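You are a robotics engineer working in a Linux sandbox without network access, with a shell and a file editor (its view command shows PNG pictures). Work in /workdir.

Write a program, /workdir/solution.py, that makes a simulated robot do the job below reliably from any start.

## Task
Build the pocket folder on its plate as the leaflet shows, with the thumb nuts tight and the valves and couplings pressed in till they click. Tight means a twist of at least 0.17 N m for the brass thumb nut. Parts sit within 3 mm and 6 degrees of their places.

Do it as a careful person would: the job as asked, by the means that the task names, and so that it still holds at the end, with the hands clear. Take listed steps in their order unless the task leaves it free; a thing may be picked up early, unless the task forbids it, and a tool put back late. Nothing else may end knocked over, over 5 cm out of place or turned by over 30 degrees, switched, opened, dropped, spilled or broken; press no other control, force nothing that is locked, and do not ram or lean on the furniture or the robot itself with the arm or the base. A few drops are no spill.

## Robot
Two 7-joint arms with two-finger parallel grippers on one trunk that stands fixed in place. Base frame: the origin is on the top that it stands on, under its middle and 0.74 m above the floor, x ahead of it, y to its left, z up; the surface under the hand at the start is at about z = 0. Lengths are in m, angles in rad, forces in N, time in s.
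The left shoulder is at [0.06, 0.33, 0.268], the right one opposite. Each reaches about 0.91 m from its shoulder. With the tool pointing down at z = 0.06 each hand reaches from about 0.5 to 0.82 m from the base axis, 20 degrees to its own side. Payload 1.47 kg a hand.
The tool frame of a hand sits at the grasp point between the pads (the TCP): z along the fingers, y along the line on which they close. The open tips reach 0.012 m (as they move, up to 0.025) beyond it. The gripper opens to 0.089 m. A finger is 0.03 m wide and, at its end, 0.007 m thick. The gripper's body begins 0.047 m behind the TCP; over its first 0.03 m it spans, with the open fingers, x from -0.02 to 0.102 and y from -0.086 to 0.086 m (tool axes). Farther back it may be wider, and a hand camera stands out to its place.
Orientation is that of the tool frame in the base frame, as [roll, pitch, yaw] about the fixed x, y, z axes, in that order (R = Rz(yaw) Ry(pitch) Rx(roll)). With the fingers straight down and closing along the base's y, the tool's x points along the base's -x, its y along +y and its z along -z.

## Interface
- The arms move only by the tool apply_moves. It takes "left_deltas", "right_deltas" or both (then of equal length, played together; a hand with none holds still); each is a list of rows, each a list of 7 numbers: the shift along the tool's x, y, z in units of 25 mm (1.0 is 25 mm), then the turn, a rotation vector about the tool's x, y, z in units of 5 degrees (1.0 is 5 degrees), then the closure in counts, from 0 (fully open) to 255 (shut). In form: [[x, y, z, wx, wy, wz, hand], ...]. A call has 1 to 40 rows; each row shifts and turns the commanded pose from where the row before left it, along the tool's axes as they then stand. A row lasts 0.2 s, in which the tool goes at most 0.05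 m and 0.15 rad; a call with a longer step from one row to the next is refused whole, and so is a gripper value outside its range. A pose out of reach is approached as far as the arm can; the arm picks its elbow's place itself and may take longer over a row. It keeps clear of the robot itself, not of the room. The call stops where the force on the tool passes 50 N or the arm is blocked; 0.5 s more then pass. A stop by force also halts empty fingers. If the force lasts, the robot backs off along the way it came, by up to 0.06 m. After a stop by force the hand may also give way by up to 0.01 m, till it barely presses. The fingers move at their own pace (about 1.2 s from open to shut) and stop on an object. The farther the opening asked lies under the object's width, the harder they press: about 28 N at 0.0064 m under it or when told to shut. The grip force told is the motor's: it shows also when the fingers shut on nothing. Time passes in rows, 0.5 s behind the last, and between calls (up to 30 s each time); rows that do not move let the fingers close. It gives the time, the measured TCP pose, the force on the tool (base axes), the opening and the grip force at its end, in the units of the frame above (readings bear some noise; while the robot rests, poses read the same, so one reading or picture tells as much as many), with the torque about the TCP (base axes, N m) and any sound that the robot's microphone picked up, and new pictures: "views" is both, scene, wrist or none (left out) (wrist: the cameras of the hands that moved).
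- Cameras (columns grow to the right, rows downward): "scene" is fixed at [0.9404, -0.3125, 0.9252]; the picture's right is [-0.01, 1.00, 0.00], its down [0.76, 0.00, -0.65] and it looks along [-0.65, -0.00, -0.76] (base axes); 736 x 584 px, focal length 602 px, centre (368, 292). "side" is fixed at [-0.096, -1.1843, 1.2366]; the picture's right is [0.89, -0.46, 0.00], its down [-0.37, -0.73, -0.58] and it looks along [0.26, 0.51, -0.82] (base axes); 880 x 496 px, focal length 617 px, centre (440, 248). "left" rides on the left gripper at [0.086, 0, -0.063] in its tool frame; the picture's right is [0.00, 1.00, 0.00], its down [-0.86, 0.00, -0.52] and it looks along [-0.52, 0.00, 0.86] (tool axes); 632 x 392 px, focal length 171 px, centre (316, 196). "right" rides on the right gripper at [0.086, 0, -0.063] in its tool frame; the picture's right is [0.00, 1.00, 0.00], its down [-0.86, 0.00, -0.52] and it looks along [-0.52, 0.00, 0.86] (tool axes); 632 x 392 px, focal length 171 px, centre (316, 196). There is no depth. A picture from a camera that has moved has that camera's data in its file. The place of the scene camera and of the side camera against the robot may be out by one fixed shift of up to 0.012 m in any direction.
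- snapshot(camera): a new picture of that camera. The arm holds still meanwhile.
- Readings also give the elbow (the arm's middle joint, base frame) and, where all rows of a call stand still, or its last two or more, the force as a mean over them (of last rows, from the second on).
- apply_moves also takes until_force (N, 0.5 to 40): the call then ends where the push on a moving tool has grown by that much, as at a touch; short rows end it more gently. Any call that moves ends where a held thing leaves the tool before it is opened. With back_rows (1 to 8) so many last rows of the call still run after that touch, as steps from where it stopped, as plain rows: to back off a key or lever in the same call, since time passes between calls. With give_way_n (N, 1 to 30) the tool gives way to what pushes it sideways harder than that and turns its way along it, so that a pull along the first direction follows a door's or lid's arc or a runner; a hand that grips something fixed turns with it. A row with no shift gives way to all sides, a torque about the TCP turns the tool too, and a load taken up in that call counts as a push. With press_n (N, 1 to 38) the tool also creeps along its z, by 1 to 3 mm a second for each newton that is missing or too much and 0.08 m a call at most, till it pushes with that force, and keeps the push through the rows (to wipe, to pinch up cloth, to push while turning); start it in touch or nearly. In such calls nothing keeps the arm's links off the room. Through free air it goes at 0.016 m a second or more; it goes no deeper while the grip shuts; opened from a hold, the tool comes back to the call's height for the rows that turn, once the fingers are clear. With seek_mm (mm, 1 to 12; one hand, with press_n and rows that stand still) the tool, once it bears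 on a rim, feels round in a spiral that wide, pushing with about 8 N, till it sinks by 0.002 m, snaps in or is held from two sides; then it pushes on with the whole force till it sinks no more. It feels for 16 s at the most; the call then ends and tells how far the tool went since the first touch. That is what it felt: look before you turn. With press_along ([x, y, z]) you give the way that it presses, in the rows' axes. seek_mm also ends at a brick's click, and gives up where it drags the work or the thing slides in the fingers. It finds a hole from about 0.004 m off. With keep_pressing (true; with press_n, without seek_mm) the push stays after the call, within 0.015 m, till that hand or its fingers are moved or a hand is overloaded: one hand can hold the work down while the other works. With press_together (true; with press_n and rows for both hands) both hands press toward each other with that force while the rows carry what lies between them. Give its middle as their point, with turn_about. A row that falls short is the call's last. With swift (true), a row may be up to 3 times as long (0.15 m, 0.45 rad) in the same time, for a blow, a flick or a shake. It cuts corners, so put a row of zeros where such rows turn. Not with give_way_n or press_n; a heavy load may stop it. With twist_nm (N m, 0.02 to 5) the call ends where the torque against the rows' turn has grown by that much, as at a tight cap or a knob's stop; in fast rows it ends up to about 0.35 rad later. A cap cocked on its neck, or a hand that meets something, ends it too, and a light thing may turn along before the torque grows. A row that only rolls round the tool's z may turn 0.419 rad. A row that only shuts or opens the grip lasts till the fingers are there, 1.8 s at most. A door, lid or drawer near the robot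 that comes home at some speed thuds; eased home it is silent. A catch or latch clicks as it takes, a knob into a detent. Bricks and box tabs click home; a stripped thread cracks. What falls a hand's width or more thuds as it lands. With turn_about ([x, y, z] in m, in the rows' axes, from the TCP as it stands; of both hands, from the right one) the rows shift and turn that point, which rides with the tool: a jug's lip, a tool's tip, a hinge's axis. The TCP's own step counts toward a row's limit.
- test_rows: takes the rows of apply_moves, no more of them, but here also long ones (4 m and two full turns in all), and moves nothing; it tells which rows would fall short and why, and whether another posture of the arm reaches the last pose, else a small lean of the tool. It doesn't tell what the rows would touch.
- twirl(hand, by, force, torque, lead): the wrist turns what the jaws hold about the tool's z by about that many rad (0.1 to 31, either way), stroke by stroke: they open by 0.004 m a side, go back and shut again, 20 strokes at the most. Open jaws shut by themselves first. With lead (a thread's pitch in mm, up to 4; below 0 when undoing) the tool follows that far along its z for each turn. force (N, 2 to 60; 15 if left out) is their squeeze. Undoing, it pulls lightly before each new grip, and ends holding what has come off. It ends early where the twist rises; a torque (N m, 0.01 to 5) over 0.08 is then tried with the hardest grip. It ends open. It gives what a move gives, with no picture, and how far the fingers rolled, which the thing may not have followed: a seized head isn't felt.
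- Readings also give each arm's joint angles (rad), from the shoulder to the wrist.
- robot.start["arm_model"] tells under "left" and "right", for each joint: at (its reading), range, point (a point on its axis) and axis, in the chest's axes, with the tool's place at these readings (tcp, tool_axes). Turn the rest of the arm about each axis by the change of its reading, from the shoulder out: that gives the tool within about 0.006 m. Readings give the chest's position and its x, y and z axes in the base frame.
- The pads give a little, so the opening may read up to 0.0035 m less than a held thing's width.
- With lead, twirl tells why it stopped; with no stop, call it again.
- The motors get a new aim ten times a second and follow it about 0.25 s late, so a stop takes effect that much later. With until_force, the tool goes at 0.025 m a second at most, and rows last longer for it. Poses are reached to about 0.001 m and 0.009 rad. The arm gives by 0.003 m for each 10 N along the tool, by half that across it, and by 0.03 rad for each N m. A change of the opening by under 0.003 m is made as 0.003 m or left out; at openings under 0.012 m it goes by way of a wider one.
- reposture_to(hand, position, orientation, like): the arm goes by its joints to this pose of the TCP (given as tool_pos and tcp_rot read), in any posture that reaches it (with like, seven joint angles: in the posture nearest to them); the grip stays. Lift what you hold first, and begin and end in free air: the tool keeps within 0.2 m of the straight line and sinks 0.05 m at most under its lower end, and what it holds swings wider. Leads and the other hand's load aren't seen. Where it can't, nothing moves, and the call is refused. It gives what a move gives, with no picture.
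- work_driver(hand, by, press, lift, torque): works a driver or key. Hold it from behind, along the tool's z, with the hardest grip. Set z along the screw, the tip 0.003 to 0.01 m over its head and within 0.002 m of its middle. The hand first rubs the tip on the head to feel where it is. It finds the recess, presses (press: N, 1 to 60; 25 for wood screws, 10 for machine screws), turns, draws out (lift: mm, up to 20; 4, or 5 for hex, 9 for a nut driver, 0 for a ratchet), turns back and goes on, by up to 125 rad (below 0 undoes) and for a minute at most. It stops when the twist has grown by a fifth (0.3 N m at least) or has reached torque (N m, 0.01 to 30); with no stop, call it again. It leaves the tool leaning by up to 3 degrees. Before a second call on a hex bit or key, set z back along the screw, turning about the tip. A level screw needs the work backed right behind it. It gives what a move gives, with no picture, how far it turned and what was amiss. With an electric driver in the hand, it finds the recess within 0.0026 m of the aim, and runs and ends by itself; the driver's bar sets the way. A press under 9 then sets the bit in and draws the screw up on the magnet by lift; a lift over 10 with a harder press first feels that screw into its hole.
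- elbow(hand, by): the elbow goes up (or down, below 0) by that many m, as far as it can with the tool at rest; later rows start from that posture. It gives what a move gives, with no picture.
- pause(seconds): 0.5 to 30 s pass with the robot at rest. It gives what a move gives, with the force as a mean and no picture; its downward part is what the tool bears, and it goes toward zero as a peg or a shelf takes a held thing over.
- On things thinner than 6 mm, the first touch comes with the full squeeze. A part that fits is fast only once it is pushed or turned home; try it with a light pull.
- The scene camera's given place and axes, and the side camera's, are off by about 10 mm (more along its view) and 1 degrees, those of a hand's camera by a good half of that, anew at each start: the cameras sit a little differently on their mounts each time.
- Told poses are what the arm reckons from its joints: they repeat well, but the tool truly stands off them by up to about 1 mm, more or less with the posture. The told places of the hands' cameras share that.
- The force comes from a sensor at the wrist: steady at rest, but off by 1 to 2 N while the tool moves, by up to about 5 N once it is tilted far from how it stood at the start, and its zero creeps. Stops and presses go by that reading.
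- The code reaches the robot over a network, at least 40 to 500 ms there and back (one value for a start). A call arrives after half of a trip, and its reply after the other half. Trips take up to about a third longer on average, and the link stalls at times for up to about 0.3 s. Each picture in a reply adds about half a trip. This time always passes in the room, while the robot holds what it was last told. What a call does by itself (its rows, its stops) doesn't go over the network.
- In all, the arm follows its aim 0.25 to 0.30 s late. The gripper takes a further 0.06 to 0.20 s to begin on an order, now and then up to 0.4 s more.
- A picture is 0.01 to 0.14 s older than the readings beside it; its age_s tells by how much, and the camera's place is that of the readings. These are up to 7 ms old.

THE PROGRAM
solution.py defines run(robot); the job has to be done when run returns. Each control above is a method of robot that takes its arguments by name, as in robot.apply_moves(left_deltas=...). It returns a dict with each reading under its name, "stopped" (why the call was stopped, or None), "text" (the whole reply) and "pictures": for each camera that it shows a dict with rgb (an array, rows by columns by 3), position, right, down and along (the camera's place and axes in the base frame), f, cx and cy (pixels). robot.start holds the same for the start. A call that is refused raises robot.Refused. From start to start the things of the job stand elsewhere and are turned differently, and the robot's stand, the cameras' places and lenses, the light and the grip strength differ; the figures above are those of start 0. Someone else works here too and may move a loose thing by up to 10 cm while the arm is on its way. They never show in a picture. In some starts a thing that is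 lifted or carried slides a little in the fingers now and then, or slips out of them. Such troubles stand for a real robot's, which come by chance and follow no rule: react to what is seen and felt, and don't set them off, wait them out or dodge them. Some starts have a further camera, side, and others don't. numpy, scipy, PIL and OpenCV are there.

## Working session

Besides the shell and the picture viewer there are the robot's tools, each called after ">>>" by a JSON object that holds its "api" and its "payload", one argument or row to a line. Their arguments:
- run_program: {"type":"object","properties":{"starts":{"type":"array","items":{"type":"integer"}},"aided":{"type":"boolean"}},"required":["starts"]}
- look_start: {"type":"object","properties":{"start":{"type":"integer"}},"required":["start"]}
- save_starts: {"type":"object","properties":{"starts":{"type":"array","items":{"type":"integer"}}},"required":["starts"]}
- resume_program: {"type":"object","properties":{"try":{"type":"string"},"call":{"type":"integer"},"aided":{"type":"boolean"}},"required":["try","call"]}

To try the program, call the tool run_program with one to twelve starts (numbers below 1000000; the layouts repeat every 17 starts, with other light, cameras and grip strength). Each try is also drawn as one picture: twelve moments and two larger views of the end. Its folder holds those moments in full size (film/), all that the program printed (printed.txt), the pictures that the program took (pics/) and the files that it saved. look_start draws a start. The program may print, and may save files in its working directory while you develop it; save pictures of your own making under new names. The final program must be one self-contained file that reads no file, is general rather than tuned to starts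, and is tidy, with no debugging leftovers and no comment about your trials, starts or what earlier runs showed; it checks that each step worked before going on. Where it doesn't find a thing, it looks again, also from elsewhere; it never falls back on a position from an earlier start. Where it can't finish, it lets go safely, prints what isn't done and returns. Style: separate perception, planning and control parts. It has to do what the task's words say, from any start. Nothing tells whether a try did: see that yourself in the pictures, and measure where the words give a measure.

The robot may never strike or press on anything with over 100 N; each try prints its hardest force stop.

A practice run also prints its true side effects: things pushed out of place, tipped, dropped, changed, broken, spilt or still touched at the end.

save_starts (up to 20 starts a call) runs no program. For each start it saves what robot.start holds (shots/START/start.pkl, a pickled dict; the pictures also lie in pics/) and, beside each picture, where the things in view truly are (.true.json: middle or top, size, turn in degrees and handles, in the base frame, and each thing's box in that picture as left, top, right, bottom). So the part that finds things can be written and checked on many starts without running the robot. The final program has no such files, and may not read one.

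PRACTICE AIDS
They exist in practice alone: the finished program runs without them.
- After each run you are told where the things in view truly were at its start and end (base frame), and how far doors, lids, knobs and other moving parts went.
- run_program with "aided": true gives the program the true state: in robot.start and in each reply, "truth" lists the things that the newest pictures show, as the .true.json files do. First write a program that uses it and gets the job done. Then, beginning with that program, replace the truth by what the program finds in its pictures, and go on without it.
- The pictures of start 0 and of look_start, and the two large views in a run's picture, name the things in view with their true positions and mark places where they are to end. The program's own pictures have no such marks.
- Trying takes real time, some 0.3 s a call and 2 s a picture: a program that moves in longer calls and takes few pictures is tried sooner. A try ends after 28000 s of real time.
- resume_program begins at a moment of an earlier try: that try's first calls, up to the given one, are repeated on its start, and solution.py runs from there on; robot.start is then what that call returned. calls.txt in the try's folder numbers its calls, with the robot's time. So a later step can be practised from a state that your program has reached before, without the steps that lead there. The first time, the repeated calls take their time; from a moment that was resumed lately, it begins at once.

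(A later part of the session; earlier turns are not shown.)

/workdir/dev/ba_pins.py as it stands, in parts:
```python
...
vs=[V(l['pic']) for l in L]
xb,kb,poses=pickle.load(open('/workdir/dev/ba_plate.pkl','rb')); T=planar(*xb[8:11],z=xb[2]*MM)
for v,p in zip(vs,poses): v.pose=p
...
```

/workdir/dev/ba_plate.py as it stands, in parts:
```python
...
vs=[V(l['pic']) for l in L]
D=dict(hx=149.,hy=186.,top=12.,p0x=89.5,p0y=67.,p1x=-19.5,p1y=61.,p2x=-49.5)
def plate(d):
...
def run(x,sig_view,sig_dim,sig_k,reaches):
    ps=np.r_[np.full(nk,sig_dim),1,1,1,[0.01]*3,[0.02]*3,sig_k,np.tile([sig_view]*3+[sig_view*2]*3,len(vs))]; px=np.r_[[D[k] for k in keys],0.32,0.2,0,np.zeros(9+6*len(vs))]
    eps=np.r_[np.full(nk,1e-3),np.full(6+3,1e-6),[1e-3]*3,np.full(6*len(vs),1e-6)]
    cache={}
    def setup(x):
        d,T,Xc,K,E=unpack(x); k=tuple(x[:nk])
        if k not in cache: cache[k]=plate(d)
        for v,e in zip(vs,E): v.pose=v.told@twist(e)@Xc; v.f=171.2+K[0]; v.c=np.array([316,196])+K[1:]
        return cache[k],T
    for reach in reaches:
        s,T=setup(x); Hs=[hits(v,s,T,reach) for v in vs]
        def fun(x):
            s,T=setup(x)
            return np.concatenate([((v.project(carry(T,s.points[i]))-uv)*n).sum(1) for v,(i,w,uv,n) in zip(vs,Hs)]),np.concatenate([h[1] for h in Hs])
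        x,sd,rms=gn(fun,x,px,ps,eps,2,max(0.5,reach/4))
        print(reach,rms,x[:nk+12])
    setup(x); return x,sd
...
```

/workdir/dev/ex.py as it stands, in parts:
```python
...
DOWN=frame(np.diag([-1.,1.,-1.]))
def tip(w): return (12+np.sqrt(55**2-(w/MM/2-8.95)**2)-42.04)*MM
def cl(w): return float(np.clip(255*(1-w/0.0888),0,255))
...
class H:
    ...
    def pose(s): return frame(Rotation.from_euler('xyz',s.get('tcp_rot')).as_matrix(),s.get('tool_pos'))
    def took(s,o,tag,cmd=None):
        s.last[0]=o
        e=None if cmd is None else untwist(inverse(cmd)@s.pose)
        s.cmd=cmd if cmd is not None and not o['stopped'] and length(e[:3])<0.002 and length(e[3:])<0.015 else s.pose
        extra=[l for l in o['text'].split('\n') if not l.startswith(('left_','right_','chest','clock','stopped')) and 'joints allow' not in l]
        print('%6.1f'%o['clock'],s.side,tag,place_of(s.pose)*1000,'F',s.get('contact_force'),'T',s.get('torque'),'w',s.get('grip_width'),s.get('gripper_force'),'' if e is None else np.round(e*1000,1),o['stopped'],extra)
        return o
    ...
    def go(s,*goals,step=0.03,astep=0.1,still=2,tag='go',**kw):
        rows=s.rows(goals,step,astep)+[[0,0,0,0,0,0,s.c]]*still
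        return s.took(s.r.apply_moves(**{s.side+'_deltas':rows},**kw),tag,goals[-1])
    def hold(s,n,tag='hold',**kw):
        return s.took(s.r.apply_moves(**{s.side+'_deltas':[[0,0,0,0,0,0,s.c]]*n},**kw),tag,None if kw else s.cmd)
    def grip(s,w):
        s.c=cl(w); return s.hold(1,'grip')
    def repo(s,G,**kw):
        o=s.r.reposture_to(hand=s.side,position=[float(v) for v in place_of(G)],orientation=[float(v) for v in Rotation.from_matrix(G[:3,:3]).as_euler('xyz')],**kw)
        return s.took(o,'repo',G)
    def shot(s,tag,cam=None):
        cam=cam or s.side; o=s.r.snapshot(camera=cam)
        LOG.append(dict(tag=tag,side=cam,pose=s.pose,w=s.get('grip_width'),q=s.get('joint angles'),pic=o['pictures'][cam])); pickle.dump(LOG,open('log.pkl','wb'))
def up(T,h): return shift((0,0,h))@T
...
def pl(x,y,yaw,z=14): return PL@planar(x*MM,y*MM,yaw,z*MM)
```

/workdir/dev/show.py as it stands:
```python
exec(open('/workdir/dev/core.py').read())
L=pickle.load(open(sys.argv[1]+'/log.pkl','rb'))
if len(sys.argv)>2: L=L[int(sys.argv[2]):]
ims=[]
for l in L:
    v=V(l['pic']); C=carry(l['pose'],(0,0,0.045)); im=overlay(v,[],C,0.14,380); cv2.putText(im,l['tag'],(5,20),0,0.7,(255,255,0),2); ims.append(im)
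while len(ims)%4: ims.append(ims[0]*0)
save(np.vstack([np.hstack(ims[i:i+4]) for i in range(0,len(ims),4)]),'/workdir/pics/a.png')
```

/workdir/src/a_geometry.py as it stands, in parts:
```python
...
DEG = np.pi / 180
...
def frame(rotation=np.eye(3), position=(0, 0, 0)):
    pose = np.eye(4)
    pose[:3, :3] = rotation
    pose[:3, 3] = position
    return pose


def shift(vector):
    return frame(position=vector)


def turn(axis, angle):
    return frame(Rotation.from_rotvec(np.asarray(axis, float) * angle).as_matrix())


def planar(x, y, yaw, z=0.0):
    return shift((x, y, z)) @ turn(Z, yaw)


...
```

>>> {"api": "resume_program", "payload": {
  "try": "007_start3",
  "call": 45
}}

```text
start 3: the program ran to its end; ended at 264 s after 10 calls; force stops 0; side effects: none; picture: runs/008_start3/film.png
truly, at the start (base frame, m): pocket template middle [0.564, 0.542, 0.013], turned 70.0 degrees; long folding bar middle [0.029, 0.591, 0.014], turned -89.0 degrees; air cylinder middle [0.207, -0.118, 0.015], turned -65.0 degrees; short folding bar middle [0.225, 0.597, 0.014], turned -107.0 degrees; air cylinder middle [0.253, -0.289, 0.015], turned -13.0 degrees; short folding bar middle [0.003, 0.432, 0.014], turned -132.0 degrees; air cylinder middle [0.403, -0.308, 0.015], turned 141.0 degrees; long folding bar middle [0.384, 0.512, 0.014], turned -20.0 degrees; air cylinder middle [0.568, -0.088, 0.015], turned 95.0 degrees; air manifold middle [0.328, 0.692, 0.011], turned -161.0 degrees; brass thumb nut middle [0.196, -0.236, 0.007], turned 167.0 degrees; throttle valve middle [0.354, -0.213, 0.007], turned -57.0 degrees; brass thumb nut middle [0.183, -0.041, 0.007], turned -113.0 degrees; throttle valve middle [0.439, -0.015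, 0.007], turned -6.0 degrees; brass thumb nut middle [0.086, 0.028, 0.007], turned 16.0 degrees; throttle valve middle [0.297, -0.204, 0.007], turned 145.0 degrees
truly, at the end (base frame, m): pocket template middle [0.564, 0.542, 0.013], turned 70.0 degrees; long folding bar middle [0.029, 0.591, 0.014], turned -89.0 degrees; air cylinder middle [0.207, -0.118, 0.015], turned -65.0 degrees; short folding bar middle [0.225, 0.597, 0.014], turned -107.0 degrees; air cylinder middle [0.253, -0.289, 0.015], turned -13.0 degrees; short folding bar middle [0.003, 0.432, 0.014], turned -132.0 degrees; air cylinder middle [0.357, 0.081, 0.029], turned 176.0 degrees; long folding bar middle [0.359, 0.119, 0.028], turned 177.0 degrees; air cylinder middle [0.568, -0.088, 0.015], turned 95.0 degrees; air manifold middle [0.328, 0.692, 0.011], turned -161.0 degrees; brass thumb nut middle [0.196, -0.236, 0.007], turned 167.0 degrees; throttle valve middle [0.354, -0.213, 0.007], turned -57.0 degrees; brass thumb nut middle [0.354, 0.05, 0.051], turned -120.0 degrees; throttle valve middle [0.439, -0.015, 0.007], turned -6.0 degrees; throttle valve middle [0.297, -0.204, 0.007], turned 145.0 degrees; brass thumb nut middle [0.286, -0.038, 0.007], turned 108.0 degrees
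  89.2 right hold [354.2  50.1  79. ] F [-1.6, -1.6, 5.0] T [-0.03, 0.08, 0.0] w 0.0232 27.7  None []
 140.7 right twirl [353.9  49.9  76.9] F [0.2, 0.3, 0.0] T [-0.05, 0.03, 0.0] w 0.0351 0.1  None ['fingers rolled: 12.008', 'strokes: 5']
{'stopped': None, 'clock': 140.7, 'fingers rolled': 12.008, 'strokes': 5}
[-1.049, -0.763, 1.848, 2.128, 0.922, 0.995, 1.279]
 193.6 right twirl [353.8  49.7  75.4] F [0.2, 0.3, -0.2] T [-0.06, 0.02, 0.0] w 0.0351 0.0  None ['fingers rolled: 12.008', 'strokes: 5']
{'stopped': None, 'clock': 193.6, 'fingers rolled': 12.008, 'strokes': 5}
[-1.066, -0.702, 1.892, 2.147, 0.873, 0.932, 0.752]
 248.5 right twirl [352.6  49.7  74.5] F [0.3, 0.3, 0.0] T [-0.05, 0.04, 0.0] w 0.0351 0.1  None ['fingers rolled: 12.008', 'strokes: 6']
{'stopped': None, 'clock': 248.5, 'fingers rolled': 12.008, 'strokes': 6}
[-1.103, -0.623, 1.955, 2.162, 0.794, 0.867, 0.236]
 263.9 right twirl [354.1  49.8  74.2] F [0.3, 0.5, 0.3] T [-0.07, 0.04, 0.0] w 0.0351 0.0  the twist at the wrist rose to the torque asked for ['fingers rolled: 1.466', 'strokes: 3']
{'stopped': 'the twist at the wrist rose to the torque asked for', 'clock': 263.9, 'fingers rolled': 1.466, 'strokes': 3}
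[-0.998, -0.915, 1.758, 2.126, 1.077, 1.094, 1.894]
```

```bash
cd /workdir; tail -2 runs/008_start3/calls.txt; cat > solution.py <<'EOF'
exec(open('/workdir/dev/ex.py').read())
def run(robot):
    last=[robot.pause(seconds=0.5)]; R=H(robot,'right',last,cl(0.035))
    R.go(up(R.cmd,0.12)); R.grip(0.03)
    th=32*DEG; s=0.010
    V=planar(0.3531,-0.2128,-57.7*DEG,0.007)@shift((-0.0064,0,0))@turn(Y,np.pi/2)@turn(Z,np.pi)   # z toward knob, x up
    zt=-(np.cos(th)*Z+np.sin(th)*X); xt=-np.sin(th)*Z+np.cos(th)*X
    G=frame(np.column_stack([xt,np.cross(zt,xt),zt]),(-0.0055,0,s))@shift((0.015,0,-tip(0.014)))
    print(V@G)
    R.repo(up(V@G,0.1)); R.go(up(V@G,0.03)); R.shot('pre'); R.shot('pre','scene'); R.go(V@G,until_force=8); R.shot('at'); R.grip(0); R.go(up(V@G,0.12)); R.shot('held')
    goal=pl(29.1,-149.9,(90-3.5)*DEG,44)@shift((0.033,0,0))
    R.repo(up(goal@G,0.08)); R.go(up(goal@G,0.016)); R.shot('hover'); R.shot('hover','scene')
    R.go(up(goal@G,0.004),until_force=4,step=0.002); R.shot('down'); R.grip(0.022); R.shot('rel'); R.go(up(goal@G,0.06)); R.shot('after')
    P=goal@shift((0,0,0.024+tip(0)))@DOWN
    R.grip(0); R.go(up(P,0.04)); R.shot('prepress'); R.go(up(P,-0.002),until_force=3,step=0.002)
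    for f in (5,10,15,20,25,30,36):
        R.hold(5,'press%d'%f,press_n=f)
    R.go(up(P,0.05)); R.grip(0.05); R.shot('end')
EOF
```

```text
54 263.9 s twirl
55 264.2 s snapshot
```

>>> {"api": "resume_program", "payload": {
  "try": "008_start3",
  "call": 55
}}

```text
start 3: the program ran to its end; ended at 327 s after 36 calls; force stops 0; side effects: none; picture: runs/009_start3/film.png
truly, at the start (base frame, m): pocket template middle [0.564, 0.542, 0.013], turned 70.0 degrees; long folding bar middle [0.029, 0.591, 0.014], turned -89.0 degrees; air cylinder middle [0.207, -0.118, 0.015], turned -65.0 degrees; short folding bar middle [0.225, 0.597, 0.014], turned -107.0 degrees; air cylinder middle [0.253, -0.289, 0.015], turned -13.0 degrees; short folding bar middle [0.003, 0.432, 0.014], turned -132.0 degrees; air cylinder middle [0.403, -0.308, 0.015], turned 141.0 degrees; long folding bar middle [0.384, 0.512, 0.014], turned -20.0 degrees; air cylinder middle [0.568, -0.088, 0.015], turned 95.0 degrees; air manifold middle [0.328, 0.692, 0.011], turned -161.0 degrees; brass thumb nut middle [0.196, -0.236, 0.007], turned 167.0 degrees; throttle valve middle [0.354, -0.213, 0.007], turned -57.0 degrees; brass thumb nut middle [0.183, -0.041, 0.007], turned -113.0 degrees; throttle valve middle [0.439, -0.015, 0.007], turned -6.0 degrees; brass thumb nut middle [0.086, 0.028, 0.007], turned 16.0 degrees; throttle valve middle [0.297, -0.204, 0.007], turned 145.0 degrees
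truly, at the end (base frame, m): pocket template middle [0.564, 0.542, 0.013], turned 70.0 degrees; long folding bar middle [0.029, 0.591, 0.014], turned -89.0 degrees; air cylinder middle [0.207, -0.118, 0.015], turned -65.0 degrees; short folding bar middle [0.225, 0.597, 0.014], turned -107.0 degrees; air cylinder middle [0.253, -0.289, 0.015], turned -13.0 degrees; short folding bar middle [0.003, 0.432, 0.014], turned -132.0 degrees; air cylinder middle [0.357, 0.081, 0.029], turned 176.0 degrees; long folding bar middle [0.359, 0.119, 0.028], turned 177.0 degrees; air cylinder middle [0.568, -0.088, 0.015], turned 95.0 degrees; air manifold middle [0.328, 0.692, 0.011], turned -161.0 degrees; brass thumb nut middle [0.196, -0.236, 0.007], turned 167.0 degrees; throttle valve middle [0.325, 0.063, 0.021], turned 125.0 degrees; brass thumb nut middle [0.354, 0.05, 0.051], turned -120.0 degrees; throttle valve middle [0.439, -0.015, 0.007], turned -6.0 degrees; brass thumb nut middle [0.086, 0.028, 0.007], turned 16.0 degrees; throttle valve middle [0.297, -0.204, 0.007], turned 145.0 degrees
04 0.1 [ 0.7  0.   0.6 -2.4  1.7 -0.8] None []
 280.9 right grip [ 361.6 -226.2   27.7] F [1.1, 0.6, -0.7] T [0.05, 0.13, 0.16] w 0.0139 27.8 [ 0.7  0.   0.6 -2.4  1.7 -0.8] None []
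 282.8 right go [ 362.  -226.5  147.6] F [1.2, 0.4, -1.1] T [0.08, 0.15, 0.14] w 0.0139 27.7 [ 0.4  0.2  0.3 -0.4  1.7 -0.8] None []
 286.8 right repo [357.1 103.5 147.2] F [-0.2, 0.0, 0.5] T [0.05, -0.04, 0.03] w 0.0139 27.6 [ 0.4 -0.5 -0.2 -2.  -2.5 -2.5] None []
 288.6 right go [357.4 103.2  83.5] F [-0.3, -0.3, 0.4] T [0.08, -0.04, 0.03] w 0.0139 28.3 [-0.  -0.2 -0.4 -2.  -2.5 -2.5] None []
 291.4 right go [358.5 103.8  76.3] F [0.1, -0.1, 0.5] T [0.12, -0.12, 0.08] w 0.0139 28.2 [-2.   0.8 -4.8 -2.  -2.5 -2.5] stopped in row 6 (right hand): the force on the tool changed by as much as was asked; the commanded pose now lies on the row's line, as far along as the tool got []
 293.0 right grip [357.4 103.6  76.4] F [-0.6, -0.4, 0.6] T [0.09, -0.08, 0.05] w 0.0223 0.2 [-0.3 -1.1  0.1  0.   0.   0. ] None []
 295.0 right go [356.7 103.1 127.5] F [-0.6, 0.1, 0.7] T [0.05, -0.08, 0.05] w 0.0223 0.1 [-0.1 -0.9 -0.3  3.7  3.5  3.4] None []
 296.8 right grip [356.8 103.  127.4] F [-0.5, 0.0, 0.6] T [0.05, -0.07, 0.04] w 0.0 22.7 [-0.2 -0.8 -0.1  3.7  3.5  3.4] None []
 304.6 right go [355.5  81.9 131.9] F [0.1, 0.0, 0.4] T [-0.01, 0.02, 0.0] w 0.0 22.7 [ 0.8  0.8  0.3  0.4 -2.   7.4] None []
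 310.6 right go [355.3  82.2  90.5] F [0.1, 0.2, 0.4] T [-0.02, 0.01, 0.01] w 0.0 22.9 [ 0.5  1.1 -0.3 -1.6 -2.   5.4] None []
 312.4 right press5 [355.2  82.2  80.5] F [0.1, 0.1, 0.3] T [-0.02, 0.02, 0.01] w 0.0 23.1  None []
 314.2 right press10 [355.3  82.8  68.4] F [-3.3, -6.3, 14.9] T [-0.21, 0.07, 0.01] w 0.0 21.6  None []
 316.0 right press15 [355.3  82.8  68.4] F [-3.3, -6.3, 14.8] T [-0.21, 0.07, 0.0] w 0.0 21.7  None []
 317.8 right press20 [355.3  82.8  68.4] F [-4.7, -8.4, 19.8] T [-0.27, 0.09, -0.01] w 0.0 21.8  None []
 319.6 right press25 [355.3  82.8  68.3] F [-5.9, -10.9, 24.3] T [-0.26, 0.13, -0.01] w 0.0 22.1  None []
 321.4 right press30 [355.3  82.8  68.3] F [-7.1, -12.9, 28.8] T [-0.31, 0.16, -0.02] w 0.0 21.9  None []
 323.2 right press36 [355.3  82.8  68.3] F [-9.0, -16.0, 35.8] T [-0.37, 0.18, -0.04] w 0.0 22.1  None []
 325.0 right go [356.2  81.5 127. ] F [0.3, 0.2, 0.3] T [-0.03, 0.05, 0.0] w 0.0 22.8 [ 1.1  0.1 15.2  0.6 -5.   5.4] None []
 326.8 right grip [356.2  81.5 126.8] F [0.2, 0.1, 0.2] T [-0.01, 0.03, 0.0] w 0.0499 0.0 [ 0.   0.   0.2 -2.2  0.  -7. ] None []
```

```bash
cd /workdir; head -14 runs/009_start3/printed.txt | cut -c1-250; sed -i 's/C=carry(l\[.pose.\],(0,0,0.045)); im=overlay(v,\[\],C,0.14,380)/C=carry(l["pose"],(0,0,0.035)); im=overlay(v,[],C,0.11 if l["side"] in ("left","right") else 0.3,380)/' dev/show.py; python dev/show.py runs/009_start3; grep -n "" runs/009_start3/calls.txt | tail -40 | head -22
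```

```text
 267.7 right go [353.9  49.7 194.7] F [0.3, 0.1, -0.3] T [-0.01, 0.04, 0.0] w 0.0351 0.1 [ 0.2  0.2 -0.5  0.   0.   0. ] None []
 268.9 right grip [353.9  49.7 194.5] F [0.3, 0.2, -0.1] T [-0.03, 0.04, 0.0] w 0.0304 0.0 [ 0.2  0.2 -0.3  0.   0.   0. ] None []
[[-0.2832  0.8453 -0.4532  0.3621]
 [ 0.4479  0.5344  0.7168 -0.227 ]
 [ 0.848  -0.     -0.5299  0.0274]
 [ 0.      0.      0.      1.    ]]
 273.8 right repo [ 361.8 -226.8  127.4] F [1.4, 0.4, -1.2] T [0.1, 0.18, 0.17] w 0.0304 0.0 [ 0.1 -0.1  0.3 -2.   1.7 -2.9] None []
 275.6 right go [ 362.  -226.4   57.6] F [0.9, 0.7, -0.7] T [0.04, 0.11, 0.14] w 0.0304 0.1 [ 0.4  0.3  0.4 -2.4  1.7 -0.8] None []
 278.8 right go [ 361.6 -226.2   27.7] F [1.1, 0.7, -0.8] T [0.05, 0.13, 0.16] w 0.0304 0.1 [ 0.7  0.   0.6 -2.4  1.7 -0.8] None []
 280.9 right grip [ 361.6 -226.2   27.7] F [1.1, 0.6, -0.7] T [0.05, 0.13, 0.16] w 0.0139 27.8 [ 0.7  0.   0.6 -2.4  1.7 -0.8] None []
 282.8 right go [ 362.  -226.5  147.6] F [1.2, 0.4, -1.1] T [0.08, 0.15, 0.14] w 0.0139 27.7 [ 0.4  0.2  0.3 -0.4  1.7 -0.8] None []
 286.8 right repo [357.1 103.5 147.2] F [-0.2, 0.0, 0.5] T [0.05, -0.04, 0.03] w 0.0139 27.6 [ 0.4 -0.5 -0.2 -2.  -2.5 -2.5] None []
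 288.6 right go [357.4 103.2  83.5] F [-0.3, -0.3, 0.4] T [0.08, -0.04, 0.03] w 0.0139 28.3 [-0.  -0.2 -0.4 -2.  -2.5 -2.5] None []
 291.4 right go [358.5 103.8  76.3] F [0.1, -0.1, 0.5] T [0.12, -0.12, 0.08] w 0.0139 28.2 [-2.   0.8 -4.8 -2.  -2.5 -2.5] stopped in row 6 (right hand): the force on the tool changed by as much as was asked; the commanded pose now lies on the row's 
52:52 248.5 s twirl
53:53 248.8 s snapshot
54:54 263.9 s twirl
55:55 264.2 s snapshot
56:56 265.7 s pause
57:57 267.7 s apply_moves
58:58 268.9 s apply_moves
59:59 273.8 s reposture_to
60:60 275.6 s apply_moves
61:61 275.9 s snapshot
62:62 276.3 s snapshot
63:63 278.8 s apply_moves
64:64 279.1 s snapshot
65:65 280.9 s apply_moves
66:66 282.8 s apply_moves
67:67 283.1 s snapshot
68:68 286.8 s reposture_to
69:69 288.6 s apply_moves
70:70 288.9 s snapshot
71:71 289.3 s snapshot
72:72 291.4 s apply_moves
73:73 291.7 s snapshot
```

View /workdir/pics/a.png

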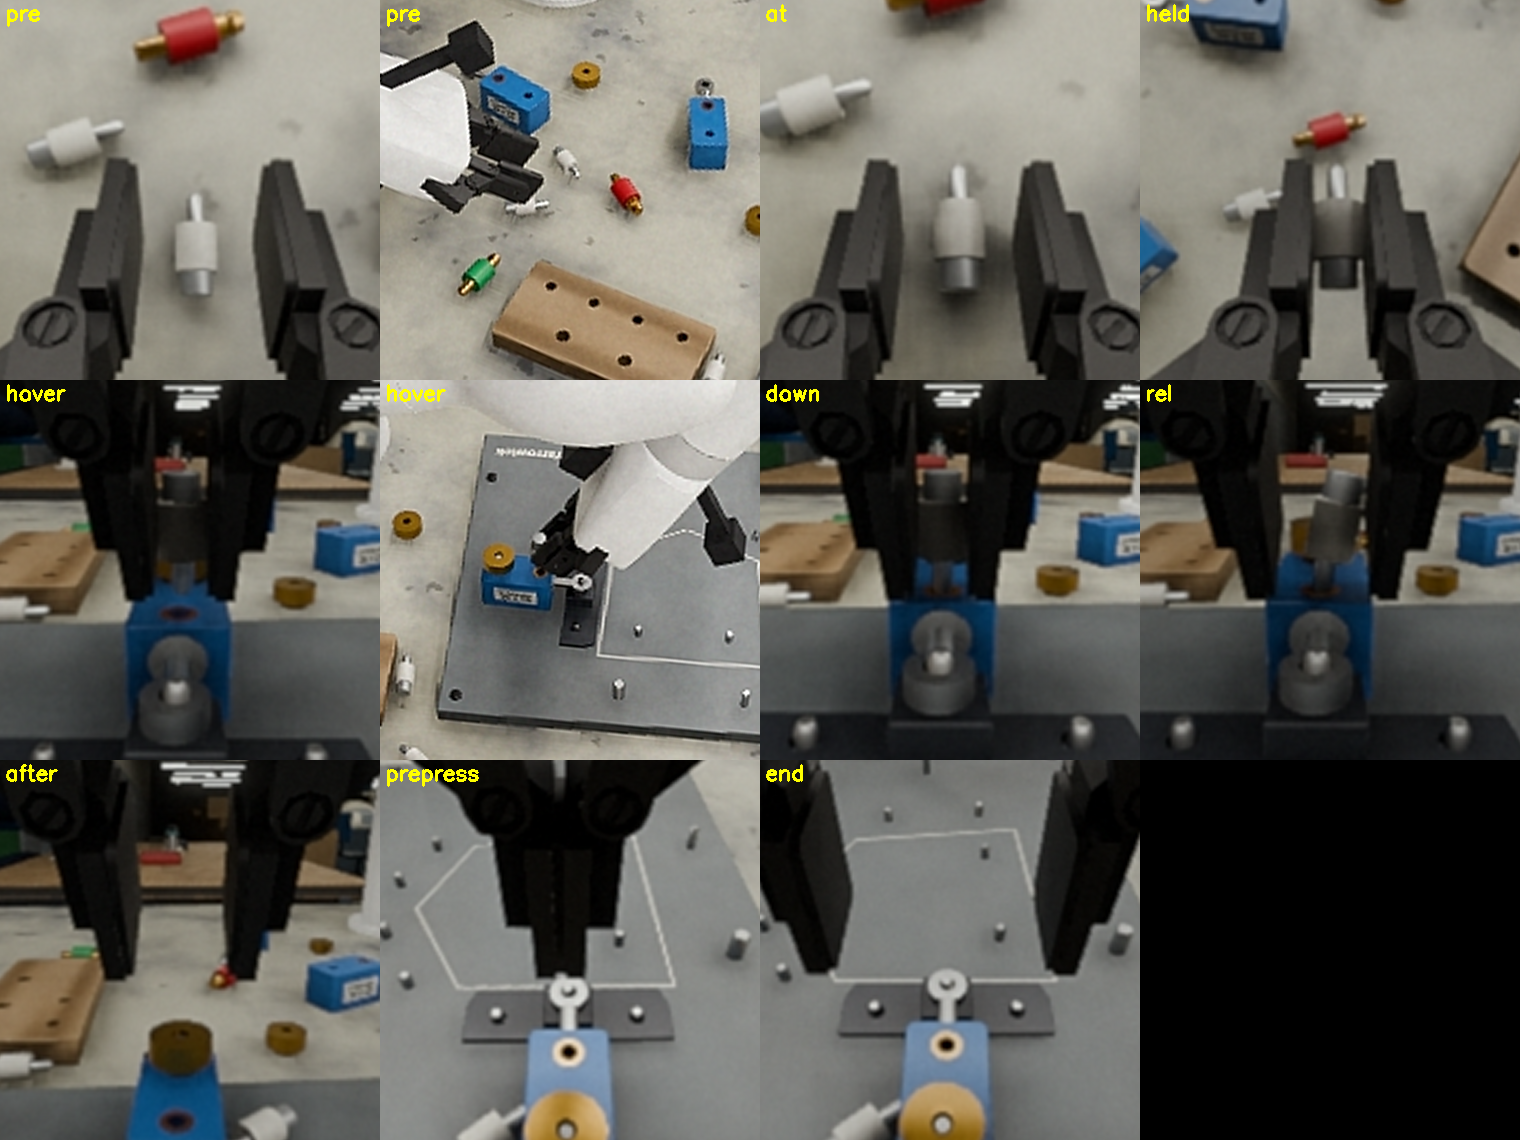

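```bash
cd /workdir; cat > solution.py <<'EOF'
exec(open('/workdir/dev/ex.py').read())
def run(robot):
    last=[robot.pause(seconds=0.5)]; R=H(robot,'right',last,255)
    along=[float(v) for v in R.pose[:3,:3].T@-Z]
    for f in (3,5,8,11,14,17,20,25,30):
        o=R.hold(6,'press%d'%f,press_n=f,press_along=along)
        if f in (5,14,30): R.shot('p%d'%f)
    print([k for k in o])
    R.grip(0.022); R.go(up(R.pose,0.06)); R.shot('after')
EOF
```

```text
(no output)
```

>>> {"api": "resume_program", "payload": {
  "try": "009_start3",
  "call": 72
}}

```text
start 3: the program ran to its end; ended at 316 s after 16 calls; force stops 0; side effects: none; picture: runs/010_start3/film.png
truly, at the start (base frame, m): pocket template middle [0.564, 0.542, 0.013], turned 70.0 degrees; long folding bar middle [0.029, 0.591, 0.014], turned -89.0 degrees; air cylinder middle [0.207, -0.118, 0.015], turned -65.0 degrees; short folding bar middle [0.225, 0.597, 0.014], turned -107.0 degrees; air cylinder middle [0.253, -0.289, 0.015], turned -13.0 degrees; short folding bar middle [0.003, 0.432, 0.014], turned -132.0 degrees; air cylinder middle [0.403, -0.308, 0.015], turned 141.0 degrees; long folding bar middle [0.384, 0.512, 0.014], turned -20.0 degrees; air cylinder middle [0.568, -0.088, 0.015], turned 95.0 degrees; air manifold middle [0.328, 0.692, 0.011], turned -161.0 degrees; brass thumb nut middle [0.196, -0.236, 0.007], turned 167.0 degrees; throttle valve middle [0.354, -0.213, 0.007], turned -57.0 degrees; brass thumb nut middle [0.183, -0.041, 0.007], turned -113.0 degrees; throttle valve middle [0.439, -0.015, 0.007], turned -6.0 degrees; brass thumb nut middle [0.086, 0.028, 0.007], turned 16.0 degrees; throttle valve middle [0.297, -0.204, 0.007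], turned 145.0 degrees
truly, at the end (base frame, m): pocket template middle [0.564, 0.542, 0.013], turned 70.0 degrees; long folding bar middle [0.029, 0.591, 0.014], turned -89.0 degrees; air cylinder middle [0.207, -0.118, 0.015], turned -65.0 degrees; short folding bar middle [0.225, 0.597, 0.014], turned -107.0 degrees; air cylinder middle [0.253, -0.289, 0.015], turned -13.0 degrees; short folding bar middle [0.003, 0.432, 0.014], turned -132.0 degrees; air cylinder middle [0.357, 0.081, 0.029], turned 177.0 degrees; long folding bar middle [0.359, 0.119, 0.028], turned 177.0 degrees; air cylinder middle [0.568, -0.088, 0.015], turned 95.0 degrees; air manifold middle [0.328, 0.692, 0.011], turned -161.0 degrees; brass thumb nut middle [0.196, -0.236, 0.007], turned 167.0 degrees; throttle valve middle [0.357, 0.084, 0.052], turned 86.0 degrees; brass thumb nut middle [0.354, 0.05, 0.051], turned -120.0 degrees; throttle valve middle [0.439, -0.015, 0.007], turned -6.0 degrees; brass thumb nut middle [0.086, 0.028, 0.007], turned 16.0 degrees; throttle valve middle [0.297, -0.204, 0.007], turned 145.0 degrees
 294.7 right press3 [358.  103.9  75.4] F [-0.1, -0.3, 2.9] T [0.03, -0.08, 0.06] w 0.0139 28.3  None []
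 296.7 right press5 [358.2 103.8  74.7] F [-0.3, -0.8, 4.8] T [-0.04, -0.05, 0.04] w 0.0139 28.0  None []
 299.2 right press8 [358.1 103.9  74. ] F [-0.6, -1.4, 7.4] T [-0.1, -0.06, 0.05] w 0.0139 27.6  None []
 301.2 right press11 [357.9 104.   71.5] F [-1.2, -2.8, 11.2] T [-0.19, -0.06, 0.05] w 0.0139 27.5  None []
 303.2 right press14 [358.  103.8  71. ] F [0.9, -0.6, 12.9] T [-0.18, -0.13, 0.09] w 0.0139 27.8  None []
 305.7 right press17 [358.1 104.1  70.7] F [0.6, -1.3, 17.0] T [-0.28, -0.09, 0.07] w 0.0139 28.3  None []
 307.7 right press20 [358.2 104.4  70. ] F [0.7, -1.7, 19.0] T [-0.34, -0.1, 0.08] w 0.0139 28.1  None []
 309.7 right press25 [358.  104.5  66.9] F [-0.1, -3.6, 24.6] T [-0.35, -0.03, 0.07] w 0.0139 27.7  None ['heard: snap']
 311.7 right press30 [358.  104.7  66.8] F [-0.4, -5.5, 31.0] T [-0.5, 0.02, 0.05] w 0.0139 28.6  None []
['stopped', 'text', 'clock', 'left_tool_pos', 'left_tcp_rot', 'left_contact_force', 'left_mean force', 'left_torque', 'left_grip_width', 'left_gripper_force', 'left_joint angles', 'left_elbow', 'right_tool_pos', 'right_tcp_rot', 'right_contact_force', 'right_mean force', 'right_torque', 'right_grip_width', 'right_gripper_force', 'right_joint angles', 'right_elbow', "right joints allow a turn about the tool's z of", 'chest position', 'chest axes', 'pictures']
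 314.0 right grip [358.  104.9  66.8] F [-0.7, 0.1, 1.2] T [0.1, -0.07, 0.05] w 0.0229 0.2 [ 0.2 -0.  -0.1  2.   0.   0. ] None []
 315.8 right go [357.6 102.9 112.3] F [-0.7, -0.3, 0.8] T [0.09, -0.09, 0.06] w 0.0229 0.1 [ 6.1 -0.3 13.3  9.8 12.   2.5] None []
```

```bash
cd /workdir; cat > solution.py <<'EOF'
exec(open('/workdir/dev/ex.py').read())
def run(robot):
    last=[robot.pause(seconds=0.5)]; R=H(robot,'right',last,255)
    along=[float(v) for v in R.pose[:3,:3].T@-Z]
    o=R.hold(20,'press',press_n=36,press_along=along); print(o['text'])
    R.took(robot.pause(seconds=1),'pause')
    R.hold(3,'still')
    R.grip(0.022)
    for k in range(5): R.go(up(R.pose,0.004),tag='up4')
    R.go(up(R.pose,0.06))
    G=shift((0,0,0.004+tip(0.025)))@DOWN; goal=pl(29.1,-149.9,(90-3.5)*DEG,44)@G
    R.grip(0.034); R.go(up(goal,0.06)); R.go(goal,until_force=6)
    for t in (0.25,0.35,0.45,0.6,0.8):
        o=robot.twirl(hand='right',by=1.5,force=15,torque=t,lead=1.0); R.c=cl(o['right_grip_width']); R.took(o,'twirl%.2f'%t)
EOF
```

```text
(no output)
```

>>> {"api": "resume_program", "payload": {
  "try": "009_start3",
  "call": 72
}}

```text
start 3: the program ran to its end; ended at 382 s after 19 calls; force stops 0; side effects: pf valve0 is still touched; picture: runs/011_start3/film.png
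truly, at the start (base frame, m): pocket template middle [0.564, 0.542, 0.013], turned 70.0 degrees; long folding bar middle [0.029, 0.591, 0.014], turned -89.0 degrees; air cylinder middle [0.207, -0.118, 0.015], turned -65.0 degrees; short folding bar middle [0.225, 0.597, 0.014], turned -107.0 degrees; air cylinder middle [0.253, -0.289, 0.015], turned -13.0 degrees; short folding bar middle [0.003, 0.432, 0.014], turned -132.0 degrees; air cylinder middle [0.403, -0.308, 0.015], turned 141.0 degrees; long folding bar middle [0.384, 0.512, 0.014], turned -20.0 degrees; air cylinder middle [0.568, -0.088, 0.015], turned 95.0 degrees; air manifold middle [0.328, 0.692, 0.011], turned -161.0 degrees; brass thumb nut middle [0.196, -0.236, 0.007], turned 167.0 degrees; throttle valve middle [0.354, -0.213, 0.007], turned -57.0 degrees; brass thumb nut middle [0.183, -0.041, 0.007], turned -113.0 degrees; throttle valve middle [0.439, -0.015, 0.007], turned -6.0 degrees; brass thumb nut middle [0.086, 0.028, 0.007], turned 16.0 degrees; throttle valve middle [0.297, -0.204, 0.007], turned 145.0 degrees
truly, at the end (base frame, m): pocket template middle [0.564, 0.542, 0.013], turned 70.0 degrees; long folding bar middle [0.029, 0.591, 0.014], turned -89.0 degrees; air cylinder middle [0.207, -0.118, 0.015], turned -65.0 degrees; short folding bar middle [0.225, 0.597, 0.014], turned -107.0 degrees; air cylinder middle [0.253, -0.289, 0.015], turned -13.0 degrees; short folding bar middle [0.003, 0.432, 0.014], turned -132.0 degrees; air cylinder middle [0.357, 0.081, 0.029], turned 177.0 degrees; long folding bar middle [0.359, 0.119, 0.028], turned 177.0 degrees; air cylinder middle [0.568, -0.088, 0.015], turned 95.0 degrees; air manifold middle [0.328, 0.692, 0.011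], turned -161.0 degrees; brass thumb nut middle [0.196, -0.236, 0.007], turned 167.0 degrees; throttle valve middle [0.357, 0.085, 0.051], turned 87.0 degrees; brass thumb nut middle [0.354, 0.05, 0.051], turned -135.0 degrees; throttle valve middle [0.439, -0.015, 0.007], turned -6.0 degrees; brass thumb nut middle [0.086, 0.028, 0.007], turned 16.0 degrees; throttle valve middle [0.297, -0.204, 0.007], turned 145.0 degrees
4], [0.0, 1.0, 0.0001], [-0.0004, -0.0001, 1.0]]
heard: snap
 299.3 right pause [358.2 105.7  66.1] F [-0.6, -4.7, 35.7] T [-0.56, 0.02, 0.07] w 0.0139 28.1  None []
 300.8 right still [358.2 105.7  66.1] F [-0.5, -4.6, 35.7] T [-0.57, 0.03, 0.06] w 0.0139 28.3 [0. 0. 0. 0. 0. 0.] None []
 302.6 right grip [358.2 105.9  66.2] F [-0.7, 0.2, 0.9] T [0.07, -0.07, 0.05] w 0.0229 0.0 [ 0.1 -0.  -0.2  0.   0.   0. ] None []
 304.7 right up4 [358.4 107.3  64.6] F [1.9, 4.8, 22.5] T [-0.11, -0.12, 0.05] w 0.0232 5.0 [ 4.2  0.1  4.  -1.5 19.   0.9] None []
 306.4 right up4 [358.3 107.9  64.8] F [-1.7, 0.8, 2.8] T [0.03, -0.1, 0.05] w 0.0215 0.0 [ 2.5 -0.2  2.9  5.5 -5.   0.8] stopped in row 3 (right hand): the held thing left the tool; the commanded pose is now the measured one []
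 307.8 right up4 [358.1 107.6  68.1] F [-0.6, -0.2, 0.6] T [0.08, -0.08, 0.05] w 0.0215 0.0 [ 0.1 -0.2  0.8 -1.1  0.  -1.7] None []
 309.2 right up4 [358.  107.7  71.1] F [-0.6, -0.2, 0.4] T [0.04, -0.08, 0.05] w 0.0215 0.0 [ 0.6 -0.1  0.8  0.   0.   0. ] None []
 310.6 right up4 [358.2 107.6  74.1] F [-0.7, -0.3, 0.8] T [0.1, -0.09, 0.06] w 0.0215 0.1 [0.5 0.2 0.9 0.  0.  0. ] None []
 312.2 right go [357.3 107.1 132.9] F [-0.6, -0.3, 0.6] T [0.09, -0.08, 0.05] w 0.0215 0.1 [ 0.2 -0.9  1.3  0.   0.   0. ] None []
 313.6 right grip [357.4 107.1 132.8] F [-0.6, -0.3, 0.9] T [0.1, -0.08, 0.05] w 0.0336 0.2 [ 0.2 -0.8  1.4  1.1 -0.   1.7] None []
 321.2 right go [354.9  49.4 131.9] F [0.1, 0.2, 0.2] T [-0.03, 0.01, 0.0] w 0.0336 0.1 [ 0.3 -0.5  0.9  3.6  0.   2.4] None []
 324.8 right go [354.   49.8  72. ] F [0.2, 0.1, 0.4] T [-0.02, 0.03, 0.0] w 0.0336 0.0 [-0.1  0.4  0.8  3.6 -0.  -6.6] None []
 337.1 right twirl0.25 [354.5  50.   72. ] F [0.2, 0.1, 0.5] T [-0.03, 0.03, 0.0] w 0.0365 0.1  the twist at the wrist rose to the torque asked for ['fingers rolled: 0.035', 'strokes: 2']
 349.0 right twirl0.35 [354.5  50.6  71.8] F [-0.1, 0.2, 0.6] T [-0.03, -0.02, 0.0] w 0.0357 0.1  the twist at the wrist rose to the torque asked for ['fingers rolled: 0.017', 'strokes: 2']
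 365.1 right twirl0.45 [354.2  49.5  71.3] F [-0.7, -2.9, 0.5] T [-0.03, 0.03, 0.02] w 0.0357 0.0  None ['fingers rolled: 1.501', 'strokes: 3']
 373.4 right twirl0.60 [354.1  50.2  71.1] F [-0.1, 0.4, 0.5] T [-0.06, -0.03, 0.0] w 0.036 0.0  None ['fingers rolled: 1.501', 'strokes: 2']
 381.9 right twirl0.80 [353.5  47.7  69.6] F [-0.5, -2.8, -0.4] T [-0.12, 0.01, 0.01] w 0.0371 0.0  None ['fingers rolled: 1.501', 'strokes: 2']
```

```bash
cd /workdir; sed -e 's/top=12.,p0x=89.5,p0y=67.,p1x=-19.5,p1y=61.,p2x=-49.5/top=14.,p0x=88.,p0y=66.,p1x=-20.,p1y=60.,p2x=-50./; s/hx=149.,hy=186./hx=148.7,hy=183.5/; s/ps=np.r_\[np.full(nk,sig_dim)/ps=np.r_[np.full(nk,sig_dim)*[1,1,0.001,1,1,1,1,1]/; s/ba_plate.pkl/ba_plate14.pkl/; /^x2,sd/,/^print(np.round(x2/d' dev/ba_plate.py > dev/ba_plate14.py; python dev/ba_plate14.py | tail -32 | cut -c1-220; cat dev/ba_pins.py
```

```text
14 0.7359371163797251 [148.7353 183.4965  14.      88.018   66.0163 -20.0086  60.0015 -50.       0.325    0.1995  -0.0001  -0.0038   0.0038   0.0035  -0.0058   0.0079  -0.0004   0.0001  -0.       0.0001]
10 0.4490829858004766 [148.7402 183.503   14.      88.0053  66.0137 -20.0311  60.0215 -50.032    0.3252   0.1994   0.0003  -0.0038   0.0037   0.0036  -0.0068   0.0075  -0.0009   0.0002  -0.0001   0.    ]
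6 0.43120363983484195 [148.7372 183.5036  14.      88.0007  66.0122 -20.0252  60.0178 -50.0261   0.3252   0.1994   0.0004  -0.0038   0.0037   0.0037  -0.0068   0.0075  -0.0009   0.0002  -0.0001   0.    ]
4 0.42442782794673833 [148.7314 183.5025  14.      87.9987  66.0112 -20.0196  60.015  -50.0204   0.3252   0.1994   0.0005  -0.0038   0.0036   0.0036  -0.0068   0.0075  -0.0008   0.0002  -0.0001   0.    ]
3 0.27080813014535204 [149.2016 184.1238  14.      88.1829  66.268  -20.2826  60.2574 -50.459    0.3252   0.1996   0.0003  -0.0039   0.0038   0.0031  -0.0065   0.0079  -0.001   -0.      -0.       0.    ]
2 0.18443175681528026 [149.1767 184.1101  14.      88.1671  66.2778 -20.2825  60.2076 -50.4277   0.3252   0.1996   0.0003  -0.0039   0.0038   0.0031  -0.0065   0.0079  -0.001   -0.      -0.       0.    ]
2 0.18181770922073226 [149.1736 184.1077  14.      88.1642  66.2773 -20.2851  60.2056 -50.4284   0.3252   0.1996   0.0003  -0.0039   0.0038   0.0031  -0.0065   0.0079  -0.001   -0.      -0.      -0.    ]
[[ 0.17  0.06 -0.13  0.52  0.19  0.45]
 [ 0.32  0.    0.15  0.91  0.45 -0.39]
 [-0.1   0.08 -0.33  0.35  0.29  0.48]
 [-0.13 -0.39  0.04 -1.02 -0.16  0.47]
 [-0.09 -0.17 -0.07 -0.4   0.17  0.84]
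 [-0.   -0.13  0.49 -0.02  0.31  0.13]
 [-0.12 -0.11 -0.14 -1.43 -0.97 -0.85]
 [-0.08  0.09  0.34 -1.49  0.28 -0.75]
 [ 0.17  0.55  0.38 -1.39 -0.09 -0.05]
 [-0.14  0.14 -0.27  0.83 -0.95 -0.45]
 [ 0.02 -0.13 -0.1   1.59 -0.37  0.14]
 [ 0.12 -0.19 -0.09 -0.92 -1.88 -0.25]
 [-0.29 -0.08  0.12  0.1   0.71  0.73]
 [ 0.04  0.02  0.14  0.39 -0.13  0.77]
 [ 0.45 -0.    0.31 -0.6   0.69  0.57]
 [-0.31  0.04 -0.35  1.75 -0.06 -0.97]
 [-0.13 -0.03 -0.34  0.74  0.79 -1.33]
 [ 0.1   0.27 -0.15  0.08  0.77  0.44]]
[0.2018 0.2488 0.003  0.1226 0.0958 0.062  0.0874 0.0831 0.0001 0.0001 0.0011 0.0001 0.0001 0.0002 0.0002 0.0005 0.0009 0.001  0.001  0.001 ]
2 0.18240199092199155 [149.1724 184.1071  14.      88.1631  66.2771 -20.2861  60.2051 -50.4289   0.3252   0.1996   0.0003  -0.0039   0.0038   0.0031  -0.0065   0.0079  -0.001   -0.      -0.      -0.    ]
exec(open('/workdir/dev/core.py').read())
L=pickle.load(open('/workdir/runs/004_start3/log.pkl','rb'))[:18]
vs=[V(l['pic']) for l in L]
xb,kb,poses=pickle.load(open('/workdir/dev/ba_plate.pkl','rb')); T=planar(*xb[8:11],z=xb[2]*MM)
for v,p in zip(vs,poses): v.pose=p
def pin(d): return Shape(1.).lathe([(d[2],0),(d[2],d[3]-d[4])],d[:2],rims=(0,0)).lathe([(d[2],d[3]-d[4]),(d[2]-d[5],d[3])],d[:2],rims=(0,1)).done()
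ims=[]
for name,x,y,r,h in [('t',66,37,3,10),('l1',66,87,3,10),('l2',1.7,83.5,3,10),('s1',-44,58.5,3,10),('s2',-62,22.5,3,10),('m',124,48,3,18),('stud',29,149,3,46),('stud2',-113,68.5,3,46)]:
  for sg in (1,-1):
    p0=np.array([x,y*sg,r+(1.5 if name=='m' and sg<0 else 0),h,1.5,1.0]); p=p0.copy()
    near=sorted(vs,key=lambda v:length(place_of(v.pose)-carry(T,[x*MM,y*sg*MM,0])))
    near=[v for v in near if len(hits(v,pin(p),T,2)[0])>10][:9]
    for reach in (3,2,1.5,1.5):
        s=pin(p); Hs=[hits(v,s,T,reach) for v in near]
        def fun(p):
            s2=pin(p)
            if len(s2.points)!=len(s.points): raise KeyError
            return np.concatenate([((v.project(carry(T,s2.points[i]))-uv)*n).sum(1) for v,(i,w,uv,n) in zip(near,Hs)]),np.concatenate([h[1] for h in Hs])
        try: p,sd,rms=gn(fun,p,p0,np.array([3,3,1,3,.5,.5]),np.full(6,1e-4),1)
        except KeyError: pass
    print(name,p,sd[:4],rms)
    if sg<0 or name=='m':
      for v in near[:1]: ims+= [overlay(v,[],carry(T,[p[0]*MM,p[1]*MM,p[3]/2*MM]),max(0.025,h*1.2*MM),280),overlay(v,[(pin(p),T)],carry(T,[p[0]*MM,p[1]*MM,p[3]/2*MM]),max(0.025,h*1.2*MM),280)]
save(np.vstack([np.hstack(ims[i:i+6]) for i in (0,6,12)]),'/workdir/pics/a.png')
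```

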